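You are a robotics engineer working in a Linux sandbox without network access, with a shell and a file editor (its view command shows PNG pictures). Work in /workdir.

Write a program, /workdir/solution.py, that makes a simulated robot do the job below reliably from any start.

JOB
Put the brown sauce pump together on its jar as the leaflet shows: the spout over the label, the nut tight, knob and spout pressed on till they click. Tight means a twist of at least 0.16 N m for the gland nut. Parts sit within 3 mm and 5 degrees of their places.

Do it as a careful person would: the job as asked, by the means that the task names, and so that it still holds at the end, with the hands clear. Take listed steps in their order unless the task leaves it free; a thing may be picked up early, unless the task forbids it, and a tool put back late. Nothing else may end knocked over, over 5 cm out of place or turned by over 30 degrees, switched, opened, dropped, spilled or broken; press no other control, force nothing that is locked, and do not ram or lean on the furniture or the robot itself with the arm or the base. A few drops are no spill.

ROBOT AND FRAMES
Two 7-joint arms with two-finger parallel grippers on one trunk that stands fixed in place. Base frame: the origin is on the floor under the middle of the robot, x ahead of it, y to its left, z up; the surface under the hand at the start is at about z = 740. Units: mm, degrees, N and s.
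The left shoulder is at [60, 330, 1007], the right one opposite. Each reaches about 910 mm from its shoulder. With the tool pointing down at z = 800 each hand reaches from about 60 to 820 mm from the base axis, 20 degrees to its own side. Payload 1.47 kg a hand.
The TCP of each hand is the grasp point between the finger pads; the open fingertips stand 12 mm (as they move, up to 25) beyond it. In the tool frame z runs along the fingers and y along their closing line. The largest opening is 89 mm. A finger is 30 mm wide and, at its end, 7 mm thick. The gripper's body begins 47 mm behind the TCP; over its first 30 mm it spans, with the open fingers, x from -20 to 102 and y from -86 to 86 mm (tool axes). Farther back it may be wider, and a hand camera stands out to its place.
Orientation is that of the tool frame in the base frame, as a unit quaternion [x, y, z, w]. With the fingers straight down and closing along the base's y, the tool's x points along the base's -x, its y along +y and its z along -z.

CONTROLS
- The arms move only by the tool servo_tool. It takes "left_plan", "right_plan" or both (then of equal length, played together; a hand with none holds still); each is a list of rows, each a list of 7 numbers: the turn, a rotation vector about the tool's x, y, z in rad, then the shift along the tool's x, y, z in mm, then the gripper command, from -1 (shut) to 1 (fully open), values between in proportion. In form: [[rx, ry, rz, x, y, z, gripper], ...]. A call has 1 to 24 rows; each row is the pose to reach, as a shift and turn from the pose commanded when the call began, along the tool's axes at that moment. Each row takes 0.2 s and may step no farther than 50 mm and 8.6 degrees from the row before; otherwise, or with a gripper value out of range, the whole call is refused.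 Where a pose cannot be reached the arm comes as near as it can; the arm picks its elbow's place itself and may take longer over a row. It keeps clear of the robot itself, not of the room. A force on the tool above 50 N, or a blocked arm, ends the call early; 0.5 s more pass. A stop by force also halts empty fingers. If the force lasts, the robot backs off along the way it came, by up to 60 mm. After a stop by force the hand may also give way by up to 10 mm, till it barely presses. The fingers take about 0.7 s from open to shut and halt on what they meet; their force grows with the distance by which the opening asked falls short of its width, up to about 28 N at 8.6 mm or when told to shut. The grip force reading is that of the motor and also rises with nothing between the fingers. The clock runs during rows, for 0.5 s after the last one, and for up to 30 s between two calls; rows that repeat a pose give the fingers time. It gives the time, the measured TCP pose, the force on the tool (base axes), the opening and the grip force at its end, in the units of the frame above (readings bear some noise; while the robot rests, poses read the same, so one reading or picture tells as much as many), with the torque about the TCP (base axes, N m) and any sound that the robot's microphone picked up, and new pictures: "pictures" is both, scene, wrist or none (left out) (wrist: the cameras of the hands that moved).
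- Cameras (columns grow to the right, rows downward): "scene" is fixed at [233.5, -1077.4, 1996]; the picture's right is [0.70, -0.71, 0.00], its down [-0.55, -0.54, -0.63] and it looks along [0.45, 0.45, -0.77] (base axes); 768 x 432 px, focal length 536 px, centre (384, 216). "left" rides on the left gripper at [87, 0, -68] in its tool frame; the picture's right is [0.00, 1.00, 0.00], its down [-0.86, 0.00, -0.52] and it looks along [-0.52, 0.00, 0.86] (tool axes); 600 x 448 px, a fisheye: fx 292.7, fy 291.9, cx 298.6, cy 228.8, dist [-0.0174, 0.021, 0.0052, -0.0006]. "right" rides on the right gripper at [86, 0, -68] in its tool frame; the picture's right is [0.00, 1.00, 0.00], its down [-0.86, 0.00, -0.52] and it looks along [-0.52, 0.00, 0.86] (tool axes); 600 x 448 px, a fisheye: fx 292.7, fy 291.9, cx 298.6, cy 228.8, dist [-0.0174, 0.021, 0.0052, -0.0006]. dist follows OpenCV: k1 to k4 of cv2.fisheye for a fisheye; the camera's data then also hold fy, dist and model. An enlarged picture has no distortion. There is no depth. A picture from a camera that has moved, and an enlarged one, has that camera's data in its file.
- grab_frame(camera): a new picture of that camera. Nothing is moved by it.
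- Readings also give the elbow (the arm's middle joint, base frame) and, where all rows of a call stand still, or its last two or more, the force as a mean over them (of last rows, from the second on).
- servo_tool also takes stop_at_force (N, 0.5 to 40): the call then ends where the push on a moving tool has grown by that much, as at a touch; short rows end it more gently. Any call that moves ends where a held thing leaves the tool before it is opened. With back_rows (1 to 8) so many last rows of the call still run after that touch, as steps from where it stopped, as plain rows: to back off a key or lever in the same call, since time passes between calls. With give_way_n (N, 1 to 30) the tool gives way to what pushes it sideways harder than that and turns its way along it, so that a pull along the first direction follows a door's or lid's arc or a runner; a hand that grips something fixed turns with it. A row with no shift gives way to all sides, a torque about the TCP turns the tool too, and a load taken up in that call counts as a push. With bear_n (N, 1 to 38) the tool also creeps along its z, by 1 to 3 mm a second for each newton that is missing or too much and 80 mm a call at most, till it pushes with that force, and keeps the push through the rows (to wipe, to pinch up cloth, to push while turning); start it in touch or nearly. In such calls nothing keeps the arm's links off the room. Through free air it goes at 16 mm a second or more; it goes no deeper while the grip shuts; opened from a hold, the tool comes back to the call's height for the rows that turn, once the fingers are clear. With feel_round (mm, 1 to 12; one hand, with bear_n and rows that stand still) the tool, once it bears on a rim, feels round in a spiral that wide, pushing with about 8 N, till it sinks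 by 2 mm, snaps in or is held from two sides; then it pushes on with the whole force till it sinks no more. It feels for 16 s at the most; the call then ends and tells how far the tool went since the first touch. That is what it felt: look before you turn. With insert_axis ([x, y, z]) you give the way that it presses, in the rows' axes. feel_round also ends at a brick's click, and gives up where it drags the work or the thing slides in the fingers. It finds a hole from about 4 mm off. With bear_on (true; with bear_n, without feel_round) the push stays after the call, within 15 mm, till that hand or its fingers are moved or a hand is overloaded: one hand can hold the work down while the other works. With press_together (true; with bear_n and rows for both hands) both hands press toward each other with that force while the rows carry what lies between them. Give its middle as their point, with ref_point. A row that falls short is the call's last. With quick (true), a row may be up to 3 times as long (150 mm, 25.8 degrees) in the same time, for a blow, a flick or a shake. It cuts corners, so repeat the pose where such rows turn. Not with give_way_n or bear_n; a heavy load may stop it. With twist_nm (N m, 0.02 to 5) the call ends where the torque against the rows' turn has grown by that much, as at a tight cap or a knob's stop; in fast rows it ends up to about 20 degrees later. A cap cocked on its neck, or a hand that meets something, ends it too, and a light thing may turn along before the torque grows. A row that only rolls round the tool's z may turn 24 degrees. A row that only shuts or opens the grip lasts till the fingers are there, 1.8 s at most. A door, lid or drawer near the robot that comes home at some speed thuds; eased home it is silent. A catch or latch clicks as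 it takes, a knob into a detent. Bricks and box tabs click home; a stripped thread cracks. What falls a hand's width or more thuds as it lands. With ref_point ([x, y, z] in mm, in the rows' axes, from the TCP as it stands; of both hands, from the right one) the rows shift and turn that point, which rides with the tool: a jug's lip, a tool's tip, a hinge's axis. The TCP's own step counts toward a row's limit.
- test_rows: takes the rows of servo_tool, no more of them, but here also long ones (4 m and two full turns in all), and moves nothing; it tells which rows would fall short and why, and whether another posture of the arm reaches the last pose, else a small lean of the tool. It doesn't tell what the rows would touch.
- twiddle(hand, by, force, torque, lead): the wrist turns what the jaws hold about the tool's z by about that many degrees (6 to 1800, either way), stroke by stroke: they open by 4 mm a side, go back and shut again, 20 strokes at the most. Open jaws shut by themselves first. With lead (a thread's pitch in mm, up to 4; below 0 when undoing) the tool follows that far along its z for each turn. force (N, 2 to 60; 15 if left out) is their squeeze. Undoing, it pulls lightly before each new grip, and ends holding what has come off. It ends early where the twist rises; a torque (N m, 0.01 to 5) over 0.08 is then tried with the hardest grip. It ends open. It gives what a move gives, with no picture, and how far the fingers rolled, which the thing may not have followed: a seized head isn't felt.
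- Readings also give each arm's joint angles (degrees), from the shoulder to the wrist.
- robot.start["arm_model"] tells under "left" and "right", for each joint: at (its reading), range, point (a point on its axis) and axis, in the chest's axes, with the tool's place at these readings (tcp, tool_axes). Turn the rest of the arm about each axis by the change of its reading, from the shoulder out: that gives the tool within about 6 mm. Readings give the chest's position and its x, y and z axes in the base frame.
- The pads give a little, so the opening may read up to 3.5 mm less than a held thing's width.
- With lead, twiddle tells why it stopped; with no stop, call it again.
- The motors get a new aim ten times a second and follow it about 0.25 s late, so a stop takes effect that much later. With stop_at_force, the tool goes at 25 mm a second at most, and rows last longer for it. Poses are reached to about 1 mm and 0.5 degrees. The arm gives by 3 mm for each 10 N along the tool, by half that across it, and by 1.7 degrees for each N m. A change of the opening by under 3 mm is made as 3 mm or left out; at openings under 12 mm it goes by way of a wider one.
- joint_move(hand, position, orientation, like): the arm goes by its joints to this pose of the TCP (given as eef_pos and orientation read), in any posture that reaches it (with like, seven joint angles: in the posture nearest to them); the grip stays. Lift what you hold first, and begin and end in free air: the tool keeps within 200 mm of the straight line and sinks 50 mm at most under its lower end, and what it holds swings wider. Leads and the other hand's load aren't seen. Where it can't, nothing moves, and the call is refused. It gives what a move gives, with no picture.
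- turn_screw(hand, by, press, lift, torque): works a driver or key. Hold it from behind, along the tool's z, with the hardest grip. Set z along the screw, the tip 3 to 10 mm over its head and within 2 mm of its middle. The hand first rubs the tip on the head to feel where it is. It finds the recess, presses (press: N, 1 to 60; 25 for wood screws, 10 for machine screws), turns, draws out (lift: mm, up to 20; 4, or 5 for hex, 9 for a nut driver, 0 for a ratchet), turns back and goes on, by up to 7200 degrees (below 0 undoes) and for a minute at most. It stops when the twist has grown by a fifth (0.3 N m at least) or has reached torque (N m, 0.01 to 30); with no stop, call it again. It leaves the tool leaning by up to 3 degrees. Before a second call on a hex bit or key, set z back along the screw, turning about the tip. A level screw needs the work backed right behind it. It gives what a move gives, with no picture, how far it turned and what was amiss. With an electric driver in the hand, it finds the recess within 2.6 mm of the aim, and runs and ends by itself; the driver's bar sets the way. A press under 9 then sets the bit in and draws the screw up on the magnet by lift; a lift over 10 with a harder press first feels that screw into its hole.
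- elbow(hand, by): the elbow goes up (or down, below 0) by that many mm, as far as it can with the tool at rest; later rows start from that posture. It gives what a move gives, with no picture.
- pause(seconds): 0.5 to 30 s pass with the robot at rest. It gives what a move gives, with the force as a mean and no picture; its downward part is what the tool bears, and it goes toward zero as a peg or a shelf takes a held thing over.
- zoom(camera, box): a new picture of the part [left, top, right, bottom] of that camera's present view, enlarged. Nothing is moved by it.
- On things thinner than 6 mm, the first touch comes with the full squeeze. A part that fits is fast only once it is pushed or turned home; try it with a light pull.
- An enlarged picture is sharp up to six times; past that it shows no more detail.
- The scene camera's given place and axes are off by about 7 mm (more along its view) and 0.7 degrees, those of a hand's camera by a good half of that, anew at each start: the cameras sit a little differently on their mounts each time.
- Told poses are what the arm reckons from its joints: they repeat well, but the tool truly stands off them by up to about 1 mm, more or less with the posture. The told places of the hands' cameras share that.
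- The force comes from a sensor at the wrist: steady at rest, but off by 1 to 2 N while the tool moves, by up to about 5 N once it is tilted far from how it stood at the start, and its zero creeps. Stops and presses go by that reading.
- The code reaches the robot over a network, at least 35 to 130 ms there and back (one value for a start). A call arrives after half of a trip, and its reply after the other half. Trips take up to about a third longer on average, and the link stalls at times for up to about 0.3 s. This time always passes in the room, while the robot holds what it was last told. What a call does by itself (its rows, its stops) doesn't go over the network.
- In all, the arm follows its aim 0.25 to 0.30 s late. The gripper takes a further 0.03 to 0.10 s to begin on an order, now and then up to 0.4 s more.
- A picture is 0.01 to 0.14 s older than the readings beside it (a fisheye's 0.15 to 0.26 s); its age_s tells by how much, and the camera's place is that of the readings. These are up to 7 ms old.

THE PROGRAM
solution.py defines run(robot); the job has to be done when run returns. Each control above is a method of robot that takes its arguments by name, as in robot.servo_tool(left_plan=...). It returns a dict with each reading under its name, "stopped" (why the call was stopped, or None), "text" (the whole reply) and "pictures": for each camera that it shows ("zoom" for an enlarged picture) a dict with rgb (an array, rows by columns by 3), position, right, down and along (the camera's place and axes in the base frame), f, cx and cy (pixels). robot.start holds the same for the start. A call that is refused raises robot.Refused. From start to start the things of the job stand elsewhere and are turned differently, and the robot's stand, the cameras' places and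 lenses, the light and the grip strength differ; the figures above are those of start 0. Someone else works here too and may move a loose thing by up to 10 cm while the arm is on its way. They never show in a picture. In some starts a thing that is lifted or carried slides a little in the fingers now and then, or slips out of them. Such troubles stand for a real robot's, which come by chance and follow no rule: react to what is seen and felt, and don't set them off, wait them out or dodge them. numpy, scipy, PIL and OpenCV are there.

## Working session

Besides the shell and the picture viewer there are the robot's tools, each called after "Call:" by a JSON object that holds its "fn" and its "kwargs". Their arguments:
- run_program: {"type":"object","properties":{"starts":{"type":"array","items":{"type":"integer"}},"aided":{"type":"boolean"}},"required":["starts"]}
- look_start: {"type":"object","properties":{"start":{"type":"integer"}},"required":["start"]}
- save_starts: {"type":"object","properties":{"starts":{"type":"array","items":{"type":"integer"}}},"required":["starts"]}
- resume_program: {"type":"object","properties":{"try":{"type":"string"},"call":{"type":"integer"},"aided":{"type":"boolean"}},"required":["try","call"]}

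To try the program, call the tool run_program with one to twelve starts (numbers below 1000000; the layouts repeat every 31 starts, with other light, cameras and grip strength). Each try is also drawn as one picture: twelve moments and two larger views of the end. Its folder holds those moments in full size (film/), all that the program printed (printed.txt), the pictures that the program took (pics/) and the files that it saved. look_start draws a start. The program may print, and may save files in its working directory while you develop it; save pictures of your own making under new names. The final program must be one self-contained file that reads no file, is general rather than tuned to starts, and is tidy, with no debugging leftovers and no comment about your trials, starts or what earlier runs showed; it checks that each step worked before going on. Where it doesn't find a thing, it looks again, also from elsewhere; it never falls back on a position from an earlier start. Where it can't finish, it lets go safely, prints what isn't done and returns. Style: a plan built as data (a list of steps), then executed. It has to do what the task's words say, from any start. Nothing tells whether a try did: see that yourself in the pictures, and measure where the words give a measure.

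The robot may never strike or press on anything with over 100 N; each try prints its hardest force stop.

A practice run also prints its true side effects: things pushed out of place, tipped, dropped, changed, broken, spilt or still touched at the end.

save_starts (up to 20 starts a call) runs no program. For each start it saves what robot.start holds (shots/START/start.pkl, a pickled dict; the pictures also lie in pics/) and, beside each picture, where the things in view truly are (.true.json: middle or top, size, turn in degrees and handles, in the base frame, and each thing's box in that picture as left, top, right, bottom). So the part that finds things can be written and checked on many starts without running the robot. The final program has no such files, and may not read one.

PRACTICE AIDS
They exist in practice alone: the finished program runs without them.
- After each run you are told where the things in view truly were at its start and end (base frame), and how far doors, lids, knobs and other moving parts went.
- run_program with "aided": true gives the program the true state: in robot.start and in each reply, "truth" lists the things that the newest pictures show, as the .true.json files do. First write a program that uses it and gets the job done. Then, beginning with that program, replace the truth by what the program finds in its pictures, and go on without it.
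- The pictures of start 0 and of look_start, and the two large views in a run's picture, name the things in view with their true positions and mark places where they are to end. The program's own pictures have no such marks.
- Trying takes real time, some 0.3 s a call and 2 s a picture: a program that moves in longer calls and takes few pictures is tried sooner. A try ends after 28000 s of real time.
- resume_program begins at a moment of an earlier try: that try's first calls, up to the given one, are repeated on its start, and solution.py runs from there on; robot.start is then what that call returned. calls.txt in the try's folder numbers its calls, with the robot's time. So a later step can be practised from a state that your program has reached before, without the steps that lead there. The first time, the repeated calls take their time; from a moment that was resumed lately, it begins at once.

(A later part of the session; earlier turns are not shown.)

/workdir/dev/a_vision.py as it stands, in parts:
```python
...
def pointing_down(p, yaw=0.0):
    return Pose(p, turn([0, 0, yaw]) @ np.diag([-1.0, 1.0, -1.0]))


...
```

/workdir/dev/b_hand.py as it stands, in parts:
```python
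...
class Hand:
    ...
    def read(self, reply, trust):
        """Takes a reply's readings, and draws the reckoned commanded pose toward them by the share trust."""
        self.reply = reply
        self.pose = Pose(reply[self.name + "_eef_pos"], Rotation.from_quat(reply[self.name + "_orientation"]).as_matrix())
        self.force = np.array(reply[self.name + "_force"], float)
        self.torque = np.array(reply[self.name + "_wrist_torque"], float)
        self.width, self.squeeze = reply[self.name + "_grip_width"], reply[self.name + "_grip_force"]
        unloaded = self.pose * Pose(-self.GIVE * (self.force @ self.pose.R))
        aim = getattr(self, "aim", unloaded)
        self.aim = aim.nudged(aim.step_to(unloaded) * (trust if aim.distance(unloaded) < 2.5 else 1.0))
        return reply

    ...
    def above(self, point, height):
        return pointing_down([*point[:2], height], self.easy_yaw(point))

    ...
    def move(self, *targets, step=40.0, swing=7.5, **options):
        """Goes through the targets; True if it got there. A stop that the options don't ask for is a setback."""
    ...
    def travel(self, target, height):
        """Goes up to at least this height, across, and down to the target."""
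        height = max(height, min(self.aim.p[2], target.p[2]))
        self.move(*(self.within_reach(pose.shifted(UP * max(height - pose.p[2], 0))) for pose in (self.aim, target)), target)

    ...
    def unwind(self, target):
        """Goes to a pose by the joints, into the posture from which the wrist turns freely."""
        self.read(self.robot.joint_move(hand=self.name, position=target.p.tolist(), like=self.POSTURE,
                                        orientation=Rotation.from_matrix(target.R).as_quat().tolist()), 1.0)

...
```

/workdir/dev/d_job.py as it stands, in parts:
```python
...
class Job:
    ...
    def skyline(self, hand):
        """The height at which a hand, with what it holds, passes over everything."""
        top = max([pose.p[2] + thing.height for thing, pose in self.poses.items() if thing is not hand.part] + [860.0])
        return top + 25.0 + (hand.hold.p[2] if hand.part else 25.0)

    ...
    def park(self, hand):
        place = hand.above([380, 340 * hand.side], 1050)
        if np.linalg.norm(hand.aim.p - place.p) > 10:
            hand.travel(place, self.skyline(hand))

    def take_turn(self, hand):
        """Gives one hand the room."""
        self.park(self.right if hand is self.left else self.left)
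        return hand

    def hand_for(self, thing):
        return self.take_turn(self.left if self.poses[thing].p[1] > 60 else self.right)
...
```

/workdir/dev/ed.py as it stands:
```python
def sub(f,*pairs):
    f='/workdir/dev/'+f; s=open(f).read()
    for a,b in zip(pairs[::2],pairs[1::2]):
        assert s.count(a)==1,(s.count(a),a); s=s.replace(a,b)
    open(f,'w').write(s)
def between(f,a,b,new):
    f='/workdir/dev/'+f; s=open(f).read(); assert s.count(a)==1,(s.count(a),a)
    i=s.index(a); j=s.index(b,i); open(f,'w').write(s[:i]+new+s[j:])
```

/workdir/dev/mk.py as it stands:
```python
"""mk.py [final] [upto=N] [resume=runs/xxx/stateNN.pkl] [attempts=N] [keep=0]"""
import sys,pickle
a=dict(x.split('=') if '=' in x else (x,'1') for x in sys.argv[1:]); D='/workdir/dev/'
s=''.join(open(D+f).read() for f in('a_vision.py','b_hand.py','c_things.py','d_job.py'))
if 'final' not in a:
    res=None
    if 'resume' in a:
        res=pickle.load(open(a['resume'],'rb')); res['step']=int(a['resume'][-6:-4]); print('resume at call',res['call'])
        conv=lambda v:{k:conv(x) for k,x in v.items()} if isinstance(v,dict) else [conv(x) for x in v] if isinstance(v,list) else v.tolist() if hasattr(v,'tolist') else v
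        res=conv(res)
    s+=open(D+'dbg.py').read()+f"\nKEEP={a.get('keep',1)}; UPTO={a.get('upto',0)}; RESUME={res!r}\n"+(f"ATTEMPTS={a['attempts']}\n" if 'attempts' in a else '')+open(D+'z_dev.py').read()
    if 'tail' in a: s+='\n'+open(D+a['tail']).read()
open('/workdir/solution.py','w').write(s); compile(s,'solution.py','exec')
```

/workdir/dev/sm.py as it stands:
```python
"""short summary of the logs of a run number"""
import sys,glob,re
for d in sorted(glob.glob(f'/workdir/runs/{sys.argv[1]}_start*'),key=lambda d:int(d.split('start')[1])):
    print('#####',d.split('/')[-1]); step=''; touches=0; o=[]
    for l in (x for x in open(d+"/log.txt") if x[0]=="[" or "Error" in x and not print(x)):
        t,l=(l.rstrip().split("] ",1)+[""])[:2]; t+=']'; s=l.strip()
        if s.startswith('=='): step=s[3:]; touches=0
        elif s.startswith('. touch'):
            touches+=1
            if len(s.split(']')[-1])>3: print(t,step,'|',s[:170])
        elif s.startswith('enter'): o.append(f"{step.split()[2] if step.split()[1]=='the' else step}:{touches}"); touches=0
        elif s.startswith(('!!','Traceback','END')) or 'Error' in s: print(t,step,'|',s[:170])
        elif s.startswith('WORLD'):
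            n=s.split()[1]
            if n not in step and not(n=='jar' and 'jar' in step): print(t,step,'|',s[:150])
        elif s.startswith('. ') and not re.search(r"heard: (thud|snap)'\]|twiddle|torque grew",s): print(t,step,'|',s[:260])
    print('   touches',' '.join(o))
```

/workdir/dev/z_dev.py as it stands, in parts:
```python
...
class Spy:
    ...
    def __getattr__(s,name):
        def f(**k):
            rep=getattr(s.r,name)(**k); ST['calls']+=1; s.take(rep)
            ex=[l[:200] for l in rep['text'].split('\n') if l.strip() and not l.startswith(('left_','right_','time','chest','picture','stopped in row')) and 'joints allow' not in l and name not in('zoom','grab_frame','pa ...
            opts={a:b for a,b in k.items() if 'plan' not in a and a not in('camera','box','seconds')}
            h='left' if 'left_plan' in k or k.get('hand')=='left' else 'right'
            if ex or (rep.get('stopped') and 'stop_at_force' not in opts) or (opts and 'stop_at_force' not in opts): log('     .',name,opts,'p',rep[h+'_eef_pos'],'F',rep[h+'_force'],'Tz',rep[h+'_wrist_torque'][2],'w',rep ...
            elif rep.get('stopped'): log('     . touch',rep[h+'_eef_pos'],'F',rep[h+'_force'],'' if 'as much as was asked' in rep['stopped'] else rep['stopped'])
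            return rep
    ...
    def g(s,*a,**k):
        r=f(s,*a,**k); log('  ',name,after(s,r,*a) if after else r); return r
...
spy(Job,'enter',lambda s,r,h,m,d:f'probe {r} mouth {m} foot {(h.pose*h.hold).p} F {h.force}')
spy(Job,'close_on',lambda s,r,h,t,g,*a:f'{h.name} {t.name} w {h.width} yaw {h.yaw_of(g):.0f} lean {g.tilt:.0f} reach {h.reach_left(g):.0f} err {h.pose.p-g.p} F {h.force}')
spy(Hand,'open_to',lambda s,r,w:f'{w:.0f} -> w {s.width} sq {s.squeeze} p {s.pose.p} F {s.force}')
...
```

```bash
cd /workdir; python3 dev/sm.py 026 | cut -c1-330 | awk '!/out of reach/ || c[$0 ~ /spout/]++<3'; grep -n "== press the spout" -A12 runs/026_start6/log.txt | head -24 | cut -c1-300;  grep -n "== stand" -A22 runs/026_start1/log.txt | head -24 | cut -c1-330
```

```text
##### 026_start1
[7 #1] look over the table | . joint_move {'hand': 'left', 'position': [500.0, 330.0, 1130.0], 'like': [20, -20, -15, 120, -5, 78, -150], 'orientation': [-0.08715574274765815, 0.9961946980917454, 0.0, 0.0]} p [499.6, 330.0, 1130.3] F [0.0, 0.2, -0.2] Tz 0.01 w 88.9 |  []
[9 #4] look over the table | . joint_move {'hand': 'right', 'position': [500.0, -160.0, 1130.0], 'like': [20, -20, -15, 120, -5, 78, -150], 'orientation': [0.08715574274765815, 0.9961946980917454, 0.0, 0.0]} p [500.3, -160.3, 1129.4] F [-0.1, 0.1, 0.0] Tz -0.02 w 88.9 |  []
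[126 #77] stand the jar ready | . servo_tool {} p [379.3, 123.8, 910.4] F [0.4, 0.0, -0.5] Tz -0.01 w 30.8 |  ['right hand out of reach, approached as far as the arm can: row 20 (row 20: joint 1 at its end (1 is at the shoulder); short by 4.0 mm and 7.0 degrees)']
[126 #77] stand the jar ready | !! SETBACK the right arm does not reach that far
[149 #90] stand the jar ready | . servo_tool {} p [380.8, 123.2, 911.9] F [0.1, 0.1, -0.6] Tz -0.01 w 30.8 |  ['right hand out of reach, approached as far as the arm can: row 20 (row 20: joint 1 at its end (1 is at the shoulder); short by 5.0 mm and 6.0 degrees)']
[149 #90] stand the jar ready | !! SETBACK the right arm does not reach that far
[172 #103] stand the jar ready | . servo_tool {} p [380.3, 123.6, 910.6] F [0.4, 0.0, -0.3] Tz -0.01 w 30.8 |  ['right hand out of reach, approached as far as the arm can: row 20 (row 20: joint 1 at its end (1 is at the shoulder); short by 5.0 mm and 6.0 degrees)']
[172 #103] stand the jar ready | !! SETBACK the right arm does not reach that far
[172 #104] stand the jar ready | END
   touches 
##### 026_start4
[2 #1] look over the table | . joint_move {'hand': 'left', 'position': [500.0, 330.0, 1130.0], 'like': [20, -20, -15, 120, -5, 78, -150], 'orientation': [-0.08715574274765815, 0.9961946980917454, 0.0, 0.0]} p [500.4, 327.8, 1129.9] F [0.2, -0.2, 0.1] Tz 0.0 w 88.8 |  []
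[6 #4] look over the table | . joint_move {'hand': 'right', 'position': [500.0, -160.0, 1130.0], 'like': [20, -20, -15, 120, -5, 78, -150], 'orientation': [0.08715574274765815, 0.9961946980917454, 0.0, 0.0]} p [499.8, -159.5, 1130.2] F [0.2, 0.1, -0.2] Tz -0.02 w 88.8 |  []
[540 #384] tighten the nut | WORLD plunger [419.0, 37.0] z[824.0, 923.0] yaw -88.0 tilt 1 -> [420.0, 34.0] z[824.0, 923.0] yaw -89.0 tilt 1
[632 #458] take the hands away | END
   touches lid:0 seal:0 barrel:0 ball:0 spring:2 plunger:0 guide:0 guide:0 nut:0 knob:0 spout:0
##### 026_start6
[1 #1] look over the table | . joint_move {'hand': 'left', 'position': [500.0, 330.0, 1130.0], 'like': [20, -20, -15, 120, -5, 78, -150], 'orientation': [-0.08715574274765815, 0.9961946980917454, 0.0, 0.0]} p [500.1, 330.3, 1129.4] F [-0.1, 0.0, -0.2] Tz 0.0 w 88.8 |  []
[4 #4] look over the table | . joint_move {'hand': 'right', 'position': [500.0, -160.0, 1130.0], 'like': [20, -20, -15, 120, -5, 78, -150], 'orientation': [0.08715574274765815, 0.9961946980917454, 0.0, 0.0]} p [500.0, -159.5, 1129.7] F [0.1, 0.0, -0.3] Tz -0.01 w 88.8 |  []
[628 #454] press the spout in | . servo_tool {} p [658.4, -57.1, 990.1] F [0.4, 0.2, 1.1] Tz -0.01 w 28.1 |  ['right hand out of reach, approached as far as the arm can: row 23 (row 23: joint 1 at its end (1 is at the shoulder); short by 8.0 mm and 5.0 degrees)']
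[628 #454] press the spout in | !! SETBACK the right arm does not reach that far
[629 #456] press the spout in | . servo_tool {} p [660.1, -58.7, 990.3] F [0.3, 0.5, 1.1] Tz -0.01 w 28.1 |  ['right hand out of reach, approached as far as the arm can: row 2 (row 2: joint 1 at its end (1 is at the shoulder); short by 6.0 mm and 3.0 degrees)']
[629 #456] press the spout in | !! SETBACK the right arm does not reach that far
[630 #458] press the spout in | . servo_tool {} p [661.3, -58.7, 990.7] F [0.3, 0.3, 1.1] Tz -0.02 w 28.1 |  ['right hand out of reach, approached as far as the arm can: row 2 (row 2: joint 1 at its end (1 is at the shoulder); short by 4.0 mm and 2.0 degrees)']
[630 #458] press the spout in | !! SETBACK the right arm does not reach that far
[630 #459] press the spout in | END
   touches lid:0 seal:0 barrel:0 ball:0 spring:0 plunger:0 guide:0 guide:2 nut:0 knob:0
##### 026_start7
[2 #1] look over the table | . joint_move {'hand': 'left', 'position': [500.0, 330.0, 1130.0], 'like': [20, -20, -15, 120, -5, 78, -150], 'orientation': [-0.08715574274765815, 0.9961946980917454, 0.0, 0.0]} p [500.1, 329.6, 1130.1] F [0.0, 0.0, -0.2] Tz 0.01 w 88.8 |  []
[5 #4] look over the table | . joint_move {'hand': 'right', 'position': [500.0, -160.0, 1130.0], 'like': [20, -20, -15, 120, -5, 78, -150], 'orientation': [0.08715574274765815, 0.9961946980917454, 0.0, 0.0]} p [500.7, -159.9, 1130.3] F [-0.1, 0.1, -0.4] Tz -0.01 w 88.8 |  []
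[611 #406] press the spout in | !! SETBACK the right arm does not reach that far
[612 #408] press the spout in | !! SETBACK the right arm does not reach that far
[613 #410] press the spout in | !! SETBACK the right arm does not reach that far
[613 #411] press the spout in | END
   touches lid:0 seal:0 barrel:0 ball:0 spring:1 plunger:0 guide:0 guide:1 nut:0 knob:0
##### 026_start8
[2 #1] look over the table | . joint_move {'hand': 'left', 'position': [500.0, 330.0, 1130.0], 'like': [20, -20, -15, 120, -5, 78, -150], 'orientation': [-0.08715574274765815, 0.9961946980917454, 0.0, 0.0]} p [499.8, 329.2, 1130.3] F [0.0, 0.1, 0.1] Tz 0.0 w 88.7 |  []
[6 #4] look over the table | . joint_move {'hand': 'right', 'position': [500.0, -160.0, 1130.0], 'like': [20, -20, -15, 120, -5, 78, -150], 'orientation': [0.08715574274765815, 0.9961946980917454, 0.0, 0.0]} p [500.4, -160.0, 1129.6] F [0.1, 0.0, -0.1] Tz 0.0 w 88.7 |  []
[640 #458] take the hands away | END
   touches lid:0 seal:0 barrel:0 ball:0 spring:0 plunger:0 guide:0 guide:1 nut:0 knob:0 spout:2
##### 026_start9
[2 #1] look over the table | . joint_move {'hand': 'left', 'position': [500.0, 330.0, 1130.0], 'like': [20, -20, -15, 120, -5, 78, -150], 'orientation': [-0.08715574274765815, 0.9961946980917454, 0.0, 0.0]} p [499.8, 330.0, 1130.0] F [0.1, 0.1, -0.3] Tz 0.01 w 88.8 |  []
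[5 #4] look over the table | . joint_move {'hand': 'right', 'position': [500.0, -160.0, 1130.0], 'like': [20, -20, -15, 120, -5, 78, -150], 'orientation': [0.08715574274765815, 0.9961946980917454, 0.0, 0.0]} p [500.8, -159.8, 1130.3] F [-0.1, 0.0, -0.3] Tz -0.01 w 88.8 |  []
[764 #543] take the hands away | END
   touches lid:2 seal:0 barrel:0 ball:0 spring:17 plunger:0 guide:0 guide:0 nut:0 knob:0 spout:0
##### 026_start10
[2 #1] look over the table | . joint_move {'hand': 'left', 'position': [500.0, 330.0, 1130.0], 'like': [20, -20, -15, 120, -5, 78, -150], 'orientation': [-0.08715574274765815, 0.9961946980917454, 0.0, 0.0]} p [499.4, 329.1, 1130.0] F [-0.1, 0.1, 0.0] Tz 0.0 w 88.8 |  []
[5 #4] look over the table | . joint_move {'hand': 'right', 'position': [500.0, -160.0, 1130.0], 'like': [20, -20, -15, 120, -5, 78, -150], 'orientation': [0.08715574274765815, 0.9961946980917454, 0.0, 0.0]} p [500.3, -160.2, 1129.9] F [0.2, 0.5, -0.2] Tz -0.01 w 88.8 |  []
[642 #459] take the hands away | END
   touches lid:0 seal:1 barrel:0 ball:0 spring:0 plunger:0 guide:0 guide:0 nut:0 knob:0 spout:0
##### 026_start11
[2 #1] look over the table | . joint_move {'hand': 'left', 'position': [500.0, 330.0, 1130.0], 'like': [20, -20, -15, 120, -5, 78, -150], 'orientation': [-0.08715574274765815, 0.9961946980917454, 0.0, 0.0]} p [500.0, 328.6, 1129.7] F [0.0, -0.1, -0.1] Tz 0.0 w 88.8 |  []
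[6 #4] look over the table | . joint_move {'hand': 'right', 'position': [500.0, -160.0, 1130.0], 'like': [20, -20, -15, 120, -5, 78, -150], 'orientation': [0.08715574274765815, 0.9961946980917454, 0.0, 0.0]} p [500.5, -160.0, 1130.2] F [-0.3, 0.4, 0.4] Tz -0.01 w 88.8 |  []
[649 #479] take the hands away | END
   touches lid:4 seal:0 barrel:1 ball:0 spring:0 plunger:0 guide:0 guide:0 nut:0 knob:0 spout:0
##### 026_start12
[2 #1] look over the table | . joint_move {'hand': 'left', 'position': [500.0, 330.0, 1130.0], 'like': [20, -20, -15, 120, -5, 78, -150], 'orientation': [-0.08715574274765815, 0.9961946980917454, 0.0, 0.0]} p [500.4, 330.7, 1129.5] F [0.2, 0.0, -0.3] Tz 0.01 w 88.8 |  []
[4 #4] look over the table | . joint_move {'hand': 'right', 'position': [500.0, -160.0, 1130.0], 'like': [20, -20, -15, 120, -5, 78, -150], 'orientation': [0.08715574274765815, 0.9961946980917454, 0.0, 0.0]} p [500.5, -160.4, 1130.2] F [0.0, 0.1, -0.1] Tz 0.0 w 88.8 |  []
[51 #38] true the right camera | !! SETBACK the rod guide is no longer in its place
[51 #39] true the right camera | WORLD guide [514.0, -111.0] z[760.0, 776.0] yaw -92.0 tilt 0 -> [564.0, -131.0] z[760.0, 776.0] yaw -93.0 tilt 0
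[586 #411] press the spout in | !! SETBACK the right arm does not reach that far
[587 #413] press the spout in | !! SETBACK the right arm does not reach that far
[588 #415] press the spout in | !! SETBACK the right arm does not reach that far
[588 #416] press the spout in | END
   touches lid:0 seal:0 barrel:0 ball:0 spring:0 plunger:0 guide:0 guide:0 nut:0 knob:0
##### 026_start13
[2 #1] look over the table | . joint_move {'hand': 'left', 'position': [500.0, 330.0, 1130.0], 'like': [20, -20, -15, 120, -5, 78, -150], 'orientation': [-0.08715574274765815, 0.9961946980917454, 0.0, 0.0]} p [499.8, 328.7, 1130.3] F [0.0, 0.1, 0.0] Tz -0.01 w 88.8 |  []
[5 #4] look over the table | . joint_move {'hand': 'right', 'position': [500.0, -160.0, 1130.0], 'like': [20, -20, -15, 120, -5, 78, -150], 'orientation': [0.08715574274765815, 0.9961946980917454, 0.0, 0.0]} p [500.2, -160.0, 1130.0] F [-0.1, -0.2, -0.3] Tz 0.01 w 88.8 |  []
[638 #463] take the hands away | END
   touches lid:0 seal:2 barrel:1 ball:0 spring:0 plunger:0 guide:0 guide:0 nut:0 knob:0 spout:0
##### 026_start14
[2 #1] look over the table | . joint_move {'hand': 'left', 'position': [500.0, 330.0, 1130.0], 'like': [20, -20, -15, 120, -5, 78, -150], 'orientation': [-0.08715574274765815, 0.9961946980917454, 0.0, 0.0]} p [500.2, 330.6, 1130.1] F [0.2, 0.1, 0.1] Tz 0.0 w 88.8 |  []
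[4 #4] look over the table | . joint_move {'hand': 'right', 'position': [500.0, -160.0, 1130.0], 'like': [20, -20, -15, 120, -5, 78, -150], 'orientation': [0.08715574274765815, 0.9961946980917454, 0.0, 0.0]} p [500.3, -160.0, 1130.1] F [0.1, 0.1, 0.0] Tz 0.0 w 88.8 |  []
[621 #440] take the hands away | END
   touches lid:0 seal:0 barrel:1 ball:0 spring:0 plunger:0 guide:0 guide:2 nut:0 knob:0 spout:0
##### 026_start19
[7 #1] look over the table | . joint_move {'hand': 'left', 'position': [500.0, 330.0, 1130.0], 'like': [20, -20, -15, 120, -5, 78, -150], 'orientation': [-0.08715574274765815, 0.9961946980917454, 0.0, 0.0]} p [500.1, 329.7, 1130.3] F [0.0, 0.4, 0.1] Tz 0.0 w 88.8 |  []
[10 #4] look over the table | . joint_move {'hand': 'right', 'position': [500.0, -160.0, 1130.0], 'like': [20, -20, -15, 120, -5, 78, -150], 'orientation': [0.08715574274765815, 0.9961946980917454, 0.0, 0.0]} p [500.0, -159.7, 1129.7] F [0.0, -0.1, -0.5] Tz 0.0 w 88.8 |  []
[669 #487] take the hands away | END
   touches lid:0 seal:2 barrel:0 ball:0 spring:2 plunger:0 guide:0 guide:2 nut:0 knob:2 spout:0
189:[622 #453] == press the spout in
190-[628 #454]      . servo_tool {} p [658.4, -57.1, 990.1] F [0.4, 0.2, 1.1] Tz -0.01 w 28.1 |  ['right hand out of reach, approached as far as the arm can: row 23 (row 23: joint 1 at its end (1 is at the shoulder); short by 8.0 mm and 5.0 degrees)']
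191-[628 #454] !! SETBACK the right arm does not reach that far
192:[628 #455] == press the spout in
193-[629 #456]      . servo_tool {} p [660.1, -58.7, 990.3] F [0.3, 0.5, 1.1] Tz -0.01 w 28.1 |  ['right hand out of reach, approached as far as the arm can: row 2 (row 2: joint 1 at its end (1 is at the shoulder); short by 6.0 mm and 3.0 degrees)']
194-[629 #456] !! SETBACK the right arm does not reach that far
195:[629 #457] == press the spout in
196-[630 #458]      . servo_tool {} p [661.3, -58.7, 990.7] F [0.3, 0.3, 1.1] Tz -0.02 w 28.1 |  ['right hand out of reach, approached as far as the arm can: row 2 (row 2: joint 1 at its end (1 is at the shoulder); short by 4.0 mm and 2.0 degrees)']
197-[630 #458] !! SETBACK the right arm does not reach that far
198-[630 #459] END
17:[68 #48] == stand the jar ready
18-[78 #53]    v5 recognise jar sup 0.77 n 227 p [543.4 160.6 739.9] yaw 84.6 d [-0.6  0.6 -0.1] [ 0.   0.  -0.4] TRUE [544.0, 160.0] z[740.0, 835.0] yaw 84.0 tilt 0
19-[78 #53]    v5 recognise jar sup 0.62 n 226 p [539.  160.6 740.6] yaw 84.5 d [-0.5 -0.9  0.6] [ 0.   0.  -0.5] TRUE [544.0, 160.0] z[740.0, 835.0] yaw 84.0 tilt 0
20-[87 #57]    v6 recognise jar sup 0.79 n 207 p [543.6 159.9 741.4] yaw -95.8 d [ 0.1 -0.7  1.5] [ 0.   0.  -0.4] TRUE [544.0, 160.0] z[740.0, 835.0] yaw 84.0 tilt 0
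21-[87 #57]    v6 recognise jar sup 0.51 n 205 p [548.4 159.4 741.3] yaw -95.9 d [0.4 0.3 1.5] [ 0.   0.  -0.4] TRUE [544.0, 160.0] z[740.0, 835.0] yaw 84.0 tilt 0
22-[95 #61]    open_to 0 -> w 4.9 sq 27.1 p [478.7 166.5 831. ] F [-0.2 -0.2 -0.2]
23-[95 #61]    close_on right jar w 4.9 yaw -96 lean 0 reach 67 err [-0.2 -0.  -0.4] F [-0.2 -0.2 -0.2]
24-[101 #63]    let_go foot [374.7  84.7 741.4] F [-0.8 -0.5  1.3]
25-[102 #64]    open_to 28 -> w 28.0 sq 0.1 p [309.6  84.5 831.1] F [ 0.1 -0.2 -0.1]
26-[104 #65]    slide_jar [array([459.2, 137.8, 739.9]), array([375.,  85., 740.])] [np.float64(5.435189709577344)]
27-[111 #69]    v7 recognise jar sup 0.82 n 227 p [374.7  85.1 739.8] yaw -89.7 d [ 0.1  0.5 -1.5] [-0.   0.   0.4] TRUE [375.0, 84.0] z[740.0, 835.0] yaw 90.0 tilt 0
28-[111 #69]    v7 recognise jar sup 0.62 n 227 p [374.8  80.5 740.9] yaw -89.8 d [ 1.6  0.3 -0.4] [0.  0.  0.4] TRUE [375.0, 84.0] z[740.0, 835.0] yaw 90.0 tilt 0
29-[114 #72]    shows_label False
30-[121 #76]    v8 recognise jar sup 0.86 n 211 p [373.8  84.8 741.4] yaw -90.2 d [ 0.6 -0.3  1.6] [ 0.   0.  -0.5] TRUE [375.0, 84.0] z[740.0, 835.0] yaw 90.0 tilt 0
31-[121 #76]    v8 recognise jar sup 0.71 n 212 p [373.8  89.4 742. ] yaw -90.2 d [-1.  -0.2  2.2] [ 0.   0.  -0.4] TRUE [375.0, 84.0] z[740.0, 835.0] yaw 90.0 tilt 0
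32-[126 #77]      . servo_tool {} p [379.3, 123.8, 910.4] F [0.4, 0.0, -0.5] Tz -0.01 w 30.8 |  ['right hand out of reach, approached as far as the arm can: row 20 (row 20: joint 1 at its end (1 is at the shoulder); short by 4.0 mm and 7.0 degrees)']
33-[126 #77] !! SETBACK the right arm does not reach that far
34-[126 #78]   WORLD jar [544.0, 160.0] z[740.0, 835.0] yaw 84.0 tilt 0 -> [375.0, 84.0] z[740.0, 835.0] yaw 90.0 tilt 0
35:[126 #78] == stand the jar ready
36-[134 #82]    v9 recognise jar sup 0.82 n 227 p [374.6  85.3 739.8] yaw -89.9 d [ 0.8  0.5 -1.6] [0.  0.  0.4] TRUE [375.0, 84.0] z[740.0, 835.0] yaw 90.0 tilt 0
37-[134 #82]    v9 recognise jar sup 0.63 n 227 p [374.6  80.6 741. ] yaw -89.9 d [-0.7  0.3 -0.4] [0.  0.  0.4] TRUE [375.0, 84.0] z[740.0, 835.0] yaw 90.0 tilt 0
38-[137 #85]    shows_label False
39-[144 #89]    v10 recognise jar sup 0.83 n 213 p [373.8  84.7 741.3] yaw -90.2 d [-0.8 -0.6  1.5] [ 0.   0.  -0.3] TRUE [375.0, 84.0] z[740.0, 835.0] yaw 90.0 tilt 0
40-[144 #89]    v10 recognise jar sup 0.53 n 215 p [368.9  85.1 742. ] yaw -90.2 d [ 0.3 -0.2  2.1] [ 0.   0.  -0.4] TRUE [375.0, 84.0] z[740.0, 835.0] yaw 90.0 tilt 0
```

```bash
cd /workdir; head -c 1500 runs/026_start6/calls.txt; ls runs/026_start6 | grep -v "^v[0-9]" | head -30; ls runs/026_start6/pics | head -5; ls runs/026_start6/pics | wc -l; du -sh runs; df -h . | tail -1; nproc
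```

```text
1 1.4 s joint_move
2 2.4 s pause
3 2.5 s grab_frame
4 4.5 s joint_move
5 5.6 s pause
6 5.6 s grab_frame
7 14.9 s grab_frame
8 17.2 s servo_tool
9 19.4 s servo_tool
10 20.4 s pause
11 20.5 s zoom
12 21.7 s servo_tool
13 22.8 s pause
14 22.8 s zoom
15 24.3 s servo_tool
16 25.3 s pause
17 25.4 s zoom
18 28.5 s servo_tool
19 29.5 s pause
20 29.6 s zoom
21 32.9 s servo_tool
22 33.9 s pause
23 34.0 s zoom
24 35.3 s servo_tool
25 36.3 s pause
26 36.4 s zoom
27 36.7 s grab_frame
28 42.1 s servo_tool
29 43.5 s servo_tool
30 46.1 s servo_tool
31 47.2 s pause
32 47.2 s zoom
33 48.2 s servo_tool
34 49.3 s pause
35 49.3 s zoom
36 50.6 s servo_tool
37 51.6 s pause
38 51.7 s zoom
39 55.0 s servo_tool
40 56.0 s pause
41 56.1 s zoom
42 59.5 s servo_tool
43 60.6 s pause
44 60.6 s zoom
45 61.9 s servo_tool
46 63.0 s pause
47 63.0 s zoom
48 63.2 s grab_frame
49 68.6 s servo_tool
50 70.2 s servo_tool
51 72.8 s servo_tool
52 73.9 s pause
53 73.9 s zoom
54 75.9 s servo_tool
55 76.9 s pause
56 77.0 s zoom
57 80.5 s servo_tool
58 83.1 s servo_tool
59 83.9 s servo_tool
60 84.7 s servo_tool
61 85.5 s servo_tool
62 86.3 s servo_tool
63 87.2 s servo_tool
64 88.0 s servo_tool
65 89.2 s servo_tool
66 94.6 s servo_tool
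67 98.2 s servo_tool
68 99.7 s servo_tool
69 100.9 s servo_tool
70 106.3 s servo_tool
71 107.3 s pause
72 107.4 s zoom
73 109.2 s servo_tool
74 110.2 s pause
75 110.3 s zoom
76 113.1 s servo_tool
77 116.9 s servo_tool
78 117.9 s pause
79 118.0 s zoom
80 119.7 s servo_tool
81 122.5 s servo_toocalls.txt
film
film.png
log.txt
pics
printed.txt
solution.py
state00.pkl
state01.pkl
state02.pkl
state03.pkl
state04.pkl
state05.pkl
state06.pkl
state07.pkl
state08.pkl
state09.pkl
state10.pkl
state11.pkl
state12.pkl
state13.pkl
000_left.json
000_left.png
000_right.json
000_right.png
000_scene.json
168
2.6G	runs
/dev/vda        252G  4.0G   78G   5% /
2
```

```bash
cd /workdir; cat > dev/e16.py <<'E'
def run(robot):
    robot=Spy(robot); job=Job(robot); h=job.right
    J=lambda: np.round(h.reply['right_joint angles']).astype(int).tolist()
    def go(p,yaw):
        try: h.move(pointing_down(p,yaw))
        except Setback as e: print('short',e)
        print(p,yaw,J(),np.round(h.reply['right_elbow']).tolist())
    job.left.unwind(job.left.above([380,340],1050))
    h.unwind(pointing_down([500,-160,1130],-10)); print(J())
    for y in (-20,-60,-100,-140,-180,-220,-260,-20): go([650,-60,1000],y)
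    go([400,35,1000],-20); go([400,35,1000],-180); go([400,35,1000],-20); go([380,-340,1050],-27); go([650,-60,1000],-180)
    h.unwind(pointing_down([500,-160,1130],-10)); print(J())
    go([650,-60,1000],-180); go([350,35,1000],-180); go([350,150,1000],-180);
    for like in ([20,-20,-15,120,-5,78,10],[40,-10,-10,120,-5,78,50]):
        h.POSTURE=like; h.unwind(pointing_down([650,-60,1000],-180)); print('like',like,J()); go([650,-60,900],-180); go([350,35,1000],-180); go([350,150,1000],-180); go([350,150,1000],-20)
E
python3 dev/mk.py tail=e16.py
```

```text
(no output)
```

Call:
{"fn": "run_program", "kwargs": {"starts": [6]}}

```text
start 6: the program ran to its end; ended at 85 s after 30 calls; force stops 0; side effects: none; picture: runs/027_start6/film.png
truly, at the start (base frame, mm): brown sauce jar middle [554.0, 128.0, 787.0], turned 5.0 degrees; sauce pump lid middle [622.0, 316.0, 774.0], turned -97.0 degrees; barrel seal middle [486.0, -43.0, 765.0], turned -90.0 degrees; pump barrel middle [382.0, 401.0, 797.0], turned 178.0 degrees; valve ball middle [484.0, 302.0, 774.0], turned -97.0 degrees; pump spring middle [586.0, -168.0, 790.0], turned -90.0 degrees; pump plunger middle [676.0, -169.0, 795.0], turned -90.0 degrees; rod guide middle [486.0, -113.0, 768.0], turned -90.0 degrees; gland nut middle [561.0, -63.0, 780.0], turned -90.0 degrees; plunger knob middle [491.0, -181.0, 774.0], turned -90.0 degrees; pump spout middle [650.0, -59.0, 784.0], turned -90.0 degrees; blue peg board middle [586.0, -113.0, 761.0], turned -90.0 degrees; blue drying board middle [579.0, 341.0, 754.0], turned -97.0 degrees
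truly, at the end (base frame, mm): brown sauce jar middle [554.0, 128.0, 787.0], turned 5.0 degrees; sauce pump lid middle [622.0, 316.0, 774.0], turned -97.0 degrees; barrel seal middle [486.0, -43.0, 765.0], turned -90.0 degrees; pump barrel middle [382.0, 401.0, 797.0], turned 178.0 degrees; valve ball middle [484.0, 302.0, 774.0], turned -97.0 degrees; pump spring middle [586.0, -168.0, 790.0], turned -90.0 degrees; pump plunger middle [676.0, -169.0, 795.0], turned -90.0 degrees; rod guide middle [486.0, -113.0, 768.0], turned -90.0 degrees; gland nut middle [561.0, -63.0, 780.0], turned -90.0 degrees; plunger knob middle [491.0, -181.0, 774.0], turned -90.0 degrees; pump spout middle [650.0, -59.0, 784.0], turned -90.0 degrees; blue drying board middle [579.0, 341.0, 754.0], turned -97.0 degrees; blue peg board middle [586.0, -113.0, 761.0], turned -90.0 degrees
[25, 0, -4, 90, 0, 90, -149]
[650, -60, 1000] -20 [23, 39, 3, 56, -2, 85, -135] [266.0, -240.0, 1202.0]
[650, -60, 1000] -60 [26, 38, -3, 57, 1, 84, -96] [262.0, -234.0, 1204.0]
[650, -60, 1000] -100 [29, 39, -8, 57, 5, 84, -58] [260.0, -227.0, 1202.0]
[650, -60, 1000] -140 [32, 39, -14, 57, 9, 84, -19] [256.0, -221.0, 1202.0]
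[650, -60, 1000] -180 [37, 40, -22, 57, 14, 85, 18] [253.0, -211.0, 1200.0]
[650, -60, 1000] -220 [40, 41, -28, 57, 18, 86, 57] [251.0, -204.0, 1197.0]
[650, -60, 1000] -260 [42, 42, -33, 56, 22, 87, 95] [251.0, -198.0, 1194.0]
[650, -60, 1000] -20 [23, 39, 3, 56, -2, 85, -134] [266.0, -240.0, 1202.0]
[400, 35, 1000] -20 [35, 4, 13, 106, -1, 69, -112] [114.0, -279.0, 1295.0]
[400, 35, 1000] -180 [38, 4, 9, 106, -1, 69, 47] [113.0, -278.0, 1295.0]
[400, 35, 1000] -20 [31, 5, 16, 106, -1, 69, -112] [116.0, -279.0, 1295.0]
[380, -340, 1050] -27 [19, -32, -16, 132, -8, 80, -146] [-44.0, -381.0, 1281.0]
[650, -60, 1000] -180 [26, 40, -3, 56, 2, 85, 24] [265.0, -232.0, 1200.0]
[13, 0, 8, 90, 0, 90, -149]
[650, -60, 1000] -180 [30, 40, -10, 56, 7, 85, 22] [260.0, -225.0, 1200.0]
[350, 35, 1000] -180 [51, -2, 0, 114, 0, 68, 52] [87.0, -296.0, 1301.0]
[350, 150, 1000] -180 [58, 16, 0, 90, 0, 73, 59] [130.0, -216.0, 1273.0]
like [20, -20, -15, 120, -5, 78, 10] [26, 39, -2, 57, 2, 85, 24]
[650, -60, 900] -180 [26, 39, -2, 72, 1, 68, 23] [264.0, -233.0, 1201.0]
[350, 35, 1000] -180 [43, -2, 8, 114, 0, 68, 51] [85.0, -296.0, 1302.0]
[350, 150, 1000] -180 [48, 17, 13, 90, -4, 74, 61] [142.0, -221.0, 1272.0]
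[350, 150, 1000] -20 [32, 19, 33, 90, -10, 74, -94] [163.0, -234.0, 1269.0]
like [40, -10, -10, 120, -5, 78, 50] [25, 39, -1, 57, 0, 84, 25]
[650, -60, 900] -180 [25, 39, 0, 72, 0, 69, 24] [266.0, -236.0, 1200.0]
[350, 35, 1000] -180 [41, -2, 10, 114, 0, 68, 51] [84.0, -296.0, 1302.0]
[350, 150, 1000] -180 [46, 17, 15, 90, -4, 73, 62] [143.0, -223.0, 1272.0]
[350, 150, 1000] -20 [33, 19, 31, 90, -10, 73, -94] [160.0, -233.0, 1270.0]
```

```bash
cd /workdir; grep -A32 "== put the spring" runs/026_start9/log.txt | cut -c1-200; grep -A20 "== lay the lid" runs/026_start11/log.txt | cut -c1-200
```

```text
[278 #199] == put the spring in the barrel
[285 #203]    v25 recognise spring sup 0.89 n 158 p [ 664.9 -315.5  760. ] yaw -90.0 d [-0.4  0.5  0. ] [0. 0. 0.] TRUE [665.0, -316.0] z[760.0, 820.0] yaw -91.0 tilt 0
[285 #203]    v25 recognise spring sup 0.73 n 158 p [ 662.7 -314.6  760. ] yaw -90.0 d [0.3 0.4 0. ] [0. 0. 0.] TRUE [665.0, -316.0] z[760.0, 820.0] yaw -91.0 tilt 0
[291 #207]    open_to 0 -> w 17.6 sq 27.9 p [ 664.9 -315.3  826.8] F [0.  0.1 0.1]
[291 #207]    close_on right spring w 17.6 yaw -24 lean 0 reach 113 err [0.  0.2 0.3] F [0.  0.1 0.1]
[297 #211]    v26 see_held spring sup 0.78 n 139 p [-1.  -0.  66.8] yaw 66.3 d [-0.8  0.1 -0. ] [ 0.  -0.8  0. ] TRUE [416.0, 35.0] z[917.0, 977.0] yaw -92.0 tilt 0
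[297 #211]    v26 see_held spring sup 0.78 n 144 p [-1.4  0.  67.6] yaw 66.3 d [-1.2  0.2  0.8] [ 0.  -0.5  0. ] TRUE [416.0, 35.0] z[917.0, 977.0] yaw -92.0 tilt 0
[297 #211]    v26 see_held spring sup 0.71 n 131 p [-4.7 -0.3 72.6] yaw 66.3 d [-4.5 -0.2  1.8] [ 0.  -2.2 -0. ] TRUE [416.0, 35.0] z[917.0, 977.0] yaw -92.0 tilt 0
[297 #211]    v26 see_held spring sup 0.63 n 155 p [ 2.2  0.2 75.8] yaw 66.3 d [2.4 0.3 1. ] [0.  2.5 0. ] TRUE [416.0, 35.0] z[917.0, 977.0] yaw -92.0 tilt 0
[299 #213]    v27 recognise lid sup 0.75 n 345 p [394.8  33.8 828.5] yaw -88.8 d [-0.3  0.   0.4] [0.  0.  0.3] TRUE [395.0, 34.0] z[827.0, 855.0] yaw -89.0 tilt 0
[299 #213]    v27 recognise lid sup 0.35 n 371 p [394.4  36.8 829.2] yaw -84.6 d [ 0.8 -1.5  1.1] [ 0.   0.  -1.5] TRUE [395.0, 34.0] z[827.0, 855.0] yaw -89.0 tilt 0
[300 #215]    v28 see_host barrel sup 0.90 n 237 p [415.5  34.6 759.2] yaw -88.8 d [-0.3  0.2  0. ] [0. 0. 0.] TRUE [416.0, 34.0] z[758.0, 873.0] yaw -125.0 tilt 0
[309 #223]      . touch [415.8, 34.3, 939.5] F [0.2, 0.4, 0.6] 
[317 #231]      . touch [415.3, 35.2, 939.6] F [0.0, 0.0, 0.3] 
[320 #234]      . touch [416.6, 34.4, 939.4] F [-0.4, -0.1, 0.6] 
[325 #238]      . touch [415.9, 34.4, 939.5] F [-0.1, 0.0, 0.5] 
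[334 #247]      . touch [415.6, 35.2, 939.4] F [-0.3, 0.0, 0.2] 
[337 #250]      . touch [416.1, 34.4, 939.3] F [-0.2, 0.0, 0.3] 
[344 #256]      . touch [416.4, 35.1, 939.6] F [0.1, 0.1, 0.6] 
[353 #265]      . touch [414.4, 35.1, 939.6] F [0.0, 0.1, 0.5] 
[362 #274]      . touch [417.1, 34.3, 939.2] F [0.0, -0.1, 0.2] 
[371 #283]      . touch [414.8, 34.8, 939.6] F [0.0, 0.5, 0.5] 
[380 #292]      . touch [415.0, 35.6, 939.8] F [-0.1, 0.3, 0.3] 
[389 #301]      . touch [416.5, 33.7, 939.4] F [0.1, 0.5, 0.4] 
[398 #310]      . touch [417.1, 35.2, 939.7] F [-0.2, 0.2, 0.0] 
[407 #319]      . touch [415.9, 33.2, 939.8] F [0.2, -0.1, 0.7] 
[416 #328]      . touch [416.2, 36.1, 939.8] F [-0.4, 0.1, 0.2] 
[419 #331]      . touch [414.5, 34.6, 939.8] F [-0.2, 0.4, 0.6] 
[428 #340]      . touch [414.7, 36.3, 939.7] F [0.2, 0.0, 0.6] 
[432 #343]    enter probe [ 1.2 -1.   0. ] mouth [415.5  34.6 874.2] foot [416.5  33.7 867.5] F [-0.2  0.2 -0.4]
[435 #344]    let_go foot [416.7  33.7 836.6] F [-0.3  0.  -0.1]
[436 #345]    open_to 34 -> w 33.6 sq 0.1 p [416.8  33.7 903.4] F [-0.2  0.3  0. ]
[438 #347]   WORLD spring [665.0, -316.0] z[760.0, 820.0] yaw -91.0 tilt 0 -> [416.0, 34.0] z[764.0, 824.0] yaw -89.0 tilt 0
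[120 #78] == lay the lid on the jar
[128 #82]    v8 recognise lid sup 0.85 n 484 p [651.4 274.4 760.6] yaw -90.4 d [-0.2 -0.2  0.6] [ 0.   0.  -0.4] TRUE [651.0, 274.0] z[760.0, 788.0] yaw -90.0 tilt 0
[128 #82]    v8 recognise lid sup 0.28 n 485 p [651.4 270.3 760. ] yaw -95.9 d [-0.3  1.6  0. ] [0.  0.  2.1] TRUE [651.0, 274.0] z[760.0, 788.0] yaw -90.0 tilt 0
[139 #92]    open_to 0 -> w 39.2 sq 27.2 p [673.2 274.7 799.4] F [ 0.  -0.5  0. ]
[139 #92]    close_on left lid w 39.2 yaw 20 lean 0 reach 104 err [-0.2  0.4  0.4] F [ 0.  -0.5  0. ]
[145 #96]    v9 see_held lid sup 0.38 n 411 p [20.6  7.5 39.1] yaw 109.7 d [ 0.3 -0.1  0.3] [-0.  -0.9 -0.8] TRUE [394.0, 143.0] z[865.0, 917.0] yaw -85.0 tilt 8
[145 #96]    v9 see_held lid sup 0.40 n 415 p [19.   6.9 41.1] yaw 107.6 d [-1.3 -0.7  2.3] [ 0.  -1.7 -2.9] TRUE [394.0, 143.0] z[865.0, 917.0] yaw -85.0 tilt 8
[145 #96]    v9 see_held lid sup 0.48 n 421 p [18.8  6.5 42.9] yaw 106.9 d [-1.5 -1.2  0.1] [ 0.  -5.6 -3.6] TRUE [394.0, 143.0] z[865.0, 917.0] yaw -85.0 tilt 8
[145 #96]    v9 see_held lid sup 0.33 n 413 p [20.7  6.8 43.9] yaw 108.4 d [ 0.4 -0.8 -2.9] [ 0.   1.1 -2. ] TRUE [394.0, 143.0] z[865.0, 917.0] yaw -85.0 tilt 8
[146 #98]    v10 recognise jar sup 0.86 n 137 p [394.7  34.1 739.7] yaw -89.5 d [ 0.7 -1.2 -1.1] [0.  0.  0.1] TRUE [395.0, 34.0] z[740.0, 835.0] yaw -90.0 tilt 0
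[146 #98]    v10 recognise jar sup 0.83 n 133 p [394.7  38.4 739.7] yaw -89.5 d [-0.8 -1.4 -1.1] [0.  0.  0.2] TRUE [395.0, 34.0] z[740.0, 835.0] yaw -90.0 tilt 0
[153 #104]      . touch [418.6, 34.9, 873.3] F [-0.3, -0.6, -2.2] 
[161 #113]      . touch [417.3, 35.2, 875.5] F [-0.3, 0.5, -2.5] 
[169 #122]      . touch [419.3, 35.3, 872.9] F [-0.2, -0.3, -2.3] 
[178 #131]      . touch [417.5, 33.9, 872.6] F [0.0, 0.0, -2.5] 
[182 #135]    enter probe [-0.9  0.8  0. ] mouth [394.7  34.1 834.7] foot [394.2  34.5 828.1] F [ 0.4 -0.7 -0.1]
[183 #136]    let_go foot [393.9  34.3 825.8] F [ 1.7 -2.7  1.1]
[185 #137]    open_to 56 -> w 56.4 sq 0.1 p [417.4  35.6 866.8] F [ 0.  -0.4 -0.2]
[188 #141]    v11 confirm lid sup 0.80 n 479 p [393.4  34.4 826.9] yaw -88.6 d [-1.3  0.3  0.2] [0.  0.  0.9] TRUE [393.0, 34.0] z[827.0, 855.0] yaw -88.0 tilt 0
[188 #142]   WORLD lid [651.0, 274.0] z[760.0, 788.0] yaw -90.0 tilt 0 -> [393.0, 34.0] z[827.0, 855.0] yaw -88.0 tilt 0
[188 #142] == put the seal in the neck
```

```bash
cd /workdir/dev; python3 - <<'E'
from ed import *
sub('b_hand.py',"""        self.width, self.squeeze = reply""","""        self.twisted = abs(reply[self.name + "_joint angles"][2]) > 45  # the upper arm has crept round
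        self.width, self.squeeze = reply""")
sub('d_job.py',"""            hand.travel(place, self.skyline(hand))

""","""            hand.travel(place, self.skyline(hand))
        if hand.twisted:
            hand.unwind(place)

""",
"""        self.park(self.right if hand is self.left else self.left)
""","""        self.park(self.right if hand is self.left else self.left)
        if hand.twisted:
            self.park(hand)
""")
sub('z_dev.py',"""err {h.pose.p-g.p} F {h.force}')""","""err {h.pose.p-g.p} F {h.force} J {np.round(h.reply[h.name+"_joint angles"])}')""",
"if a not in('camera','box','seconds')" if 0 else "a not in('camera','box','seconds')","a not in('camera','box','seconds','like','orientation')")
sub('sm.py',"twiddle|torque grew","twiddle|torque grew|joint_move",
"""        elif s.startswith('enter')""","""        elif ' see_held ' in s:
            m=re.search(r'(v\\d+) see_held (\\w+) sup (\\S+).*TRUE.*tilt (\\d+)',s)
            if m and m[1] not in seen and (float(m[3])<0.7 or int(m[4])>2): print(t,step,'| held',m[1],m[3],'tilt',m[4])
            if m: seen.add(m[1])
        elif s.startswith('enter')""","o=[]","o=[]; seen=set()",
"""o.append(f"{step.split()[2] if step.split()[1]=='the' else step}:{touches}"); touches=0""","""o+=[f"{step.split()[2] if step.split()[1]=='the' else step}:{touches}"]*(touches>0); touches=0""")
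E
cd ..; python3 dev/mk.py attempts=3
```

```text
(no output)
```

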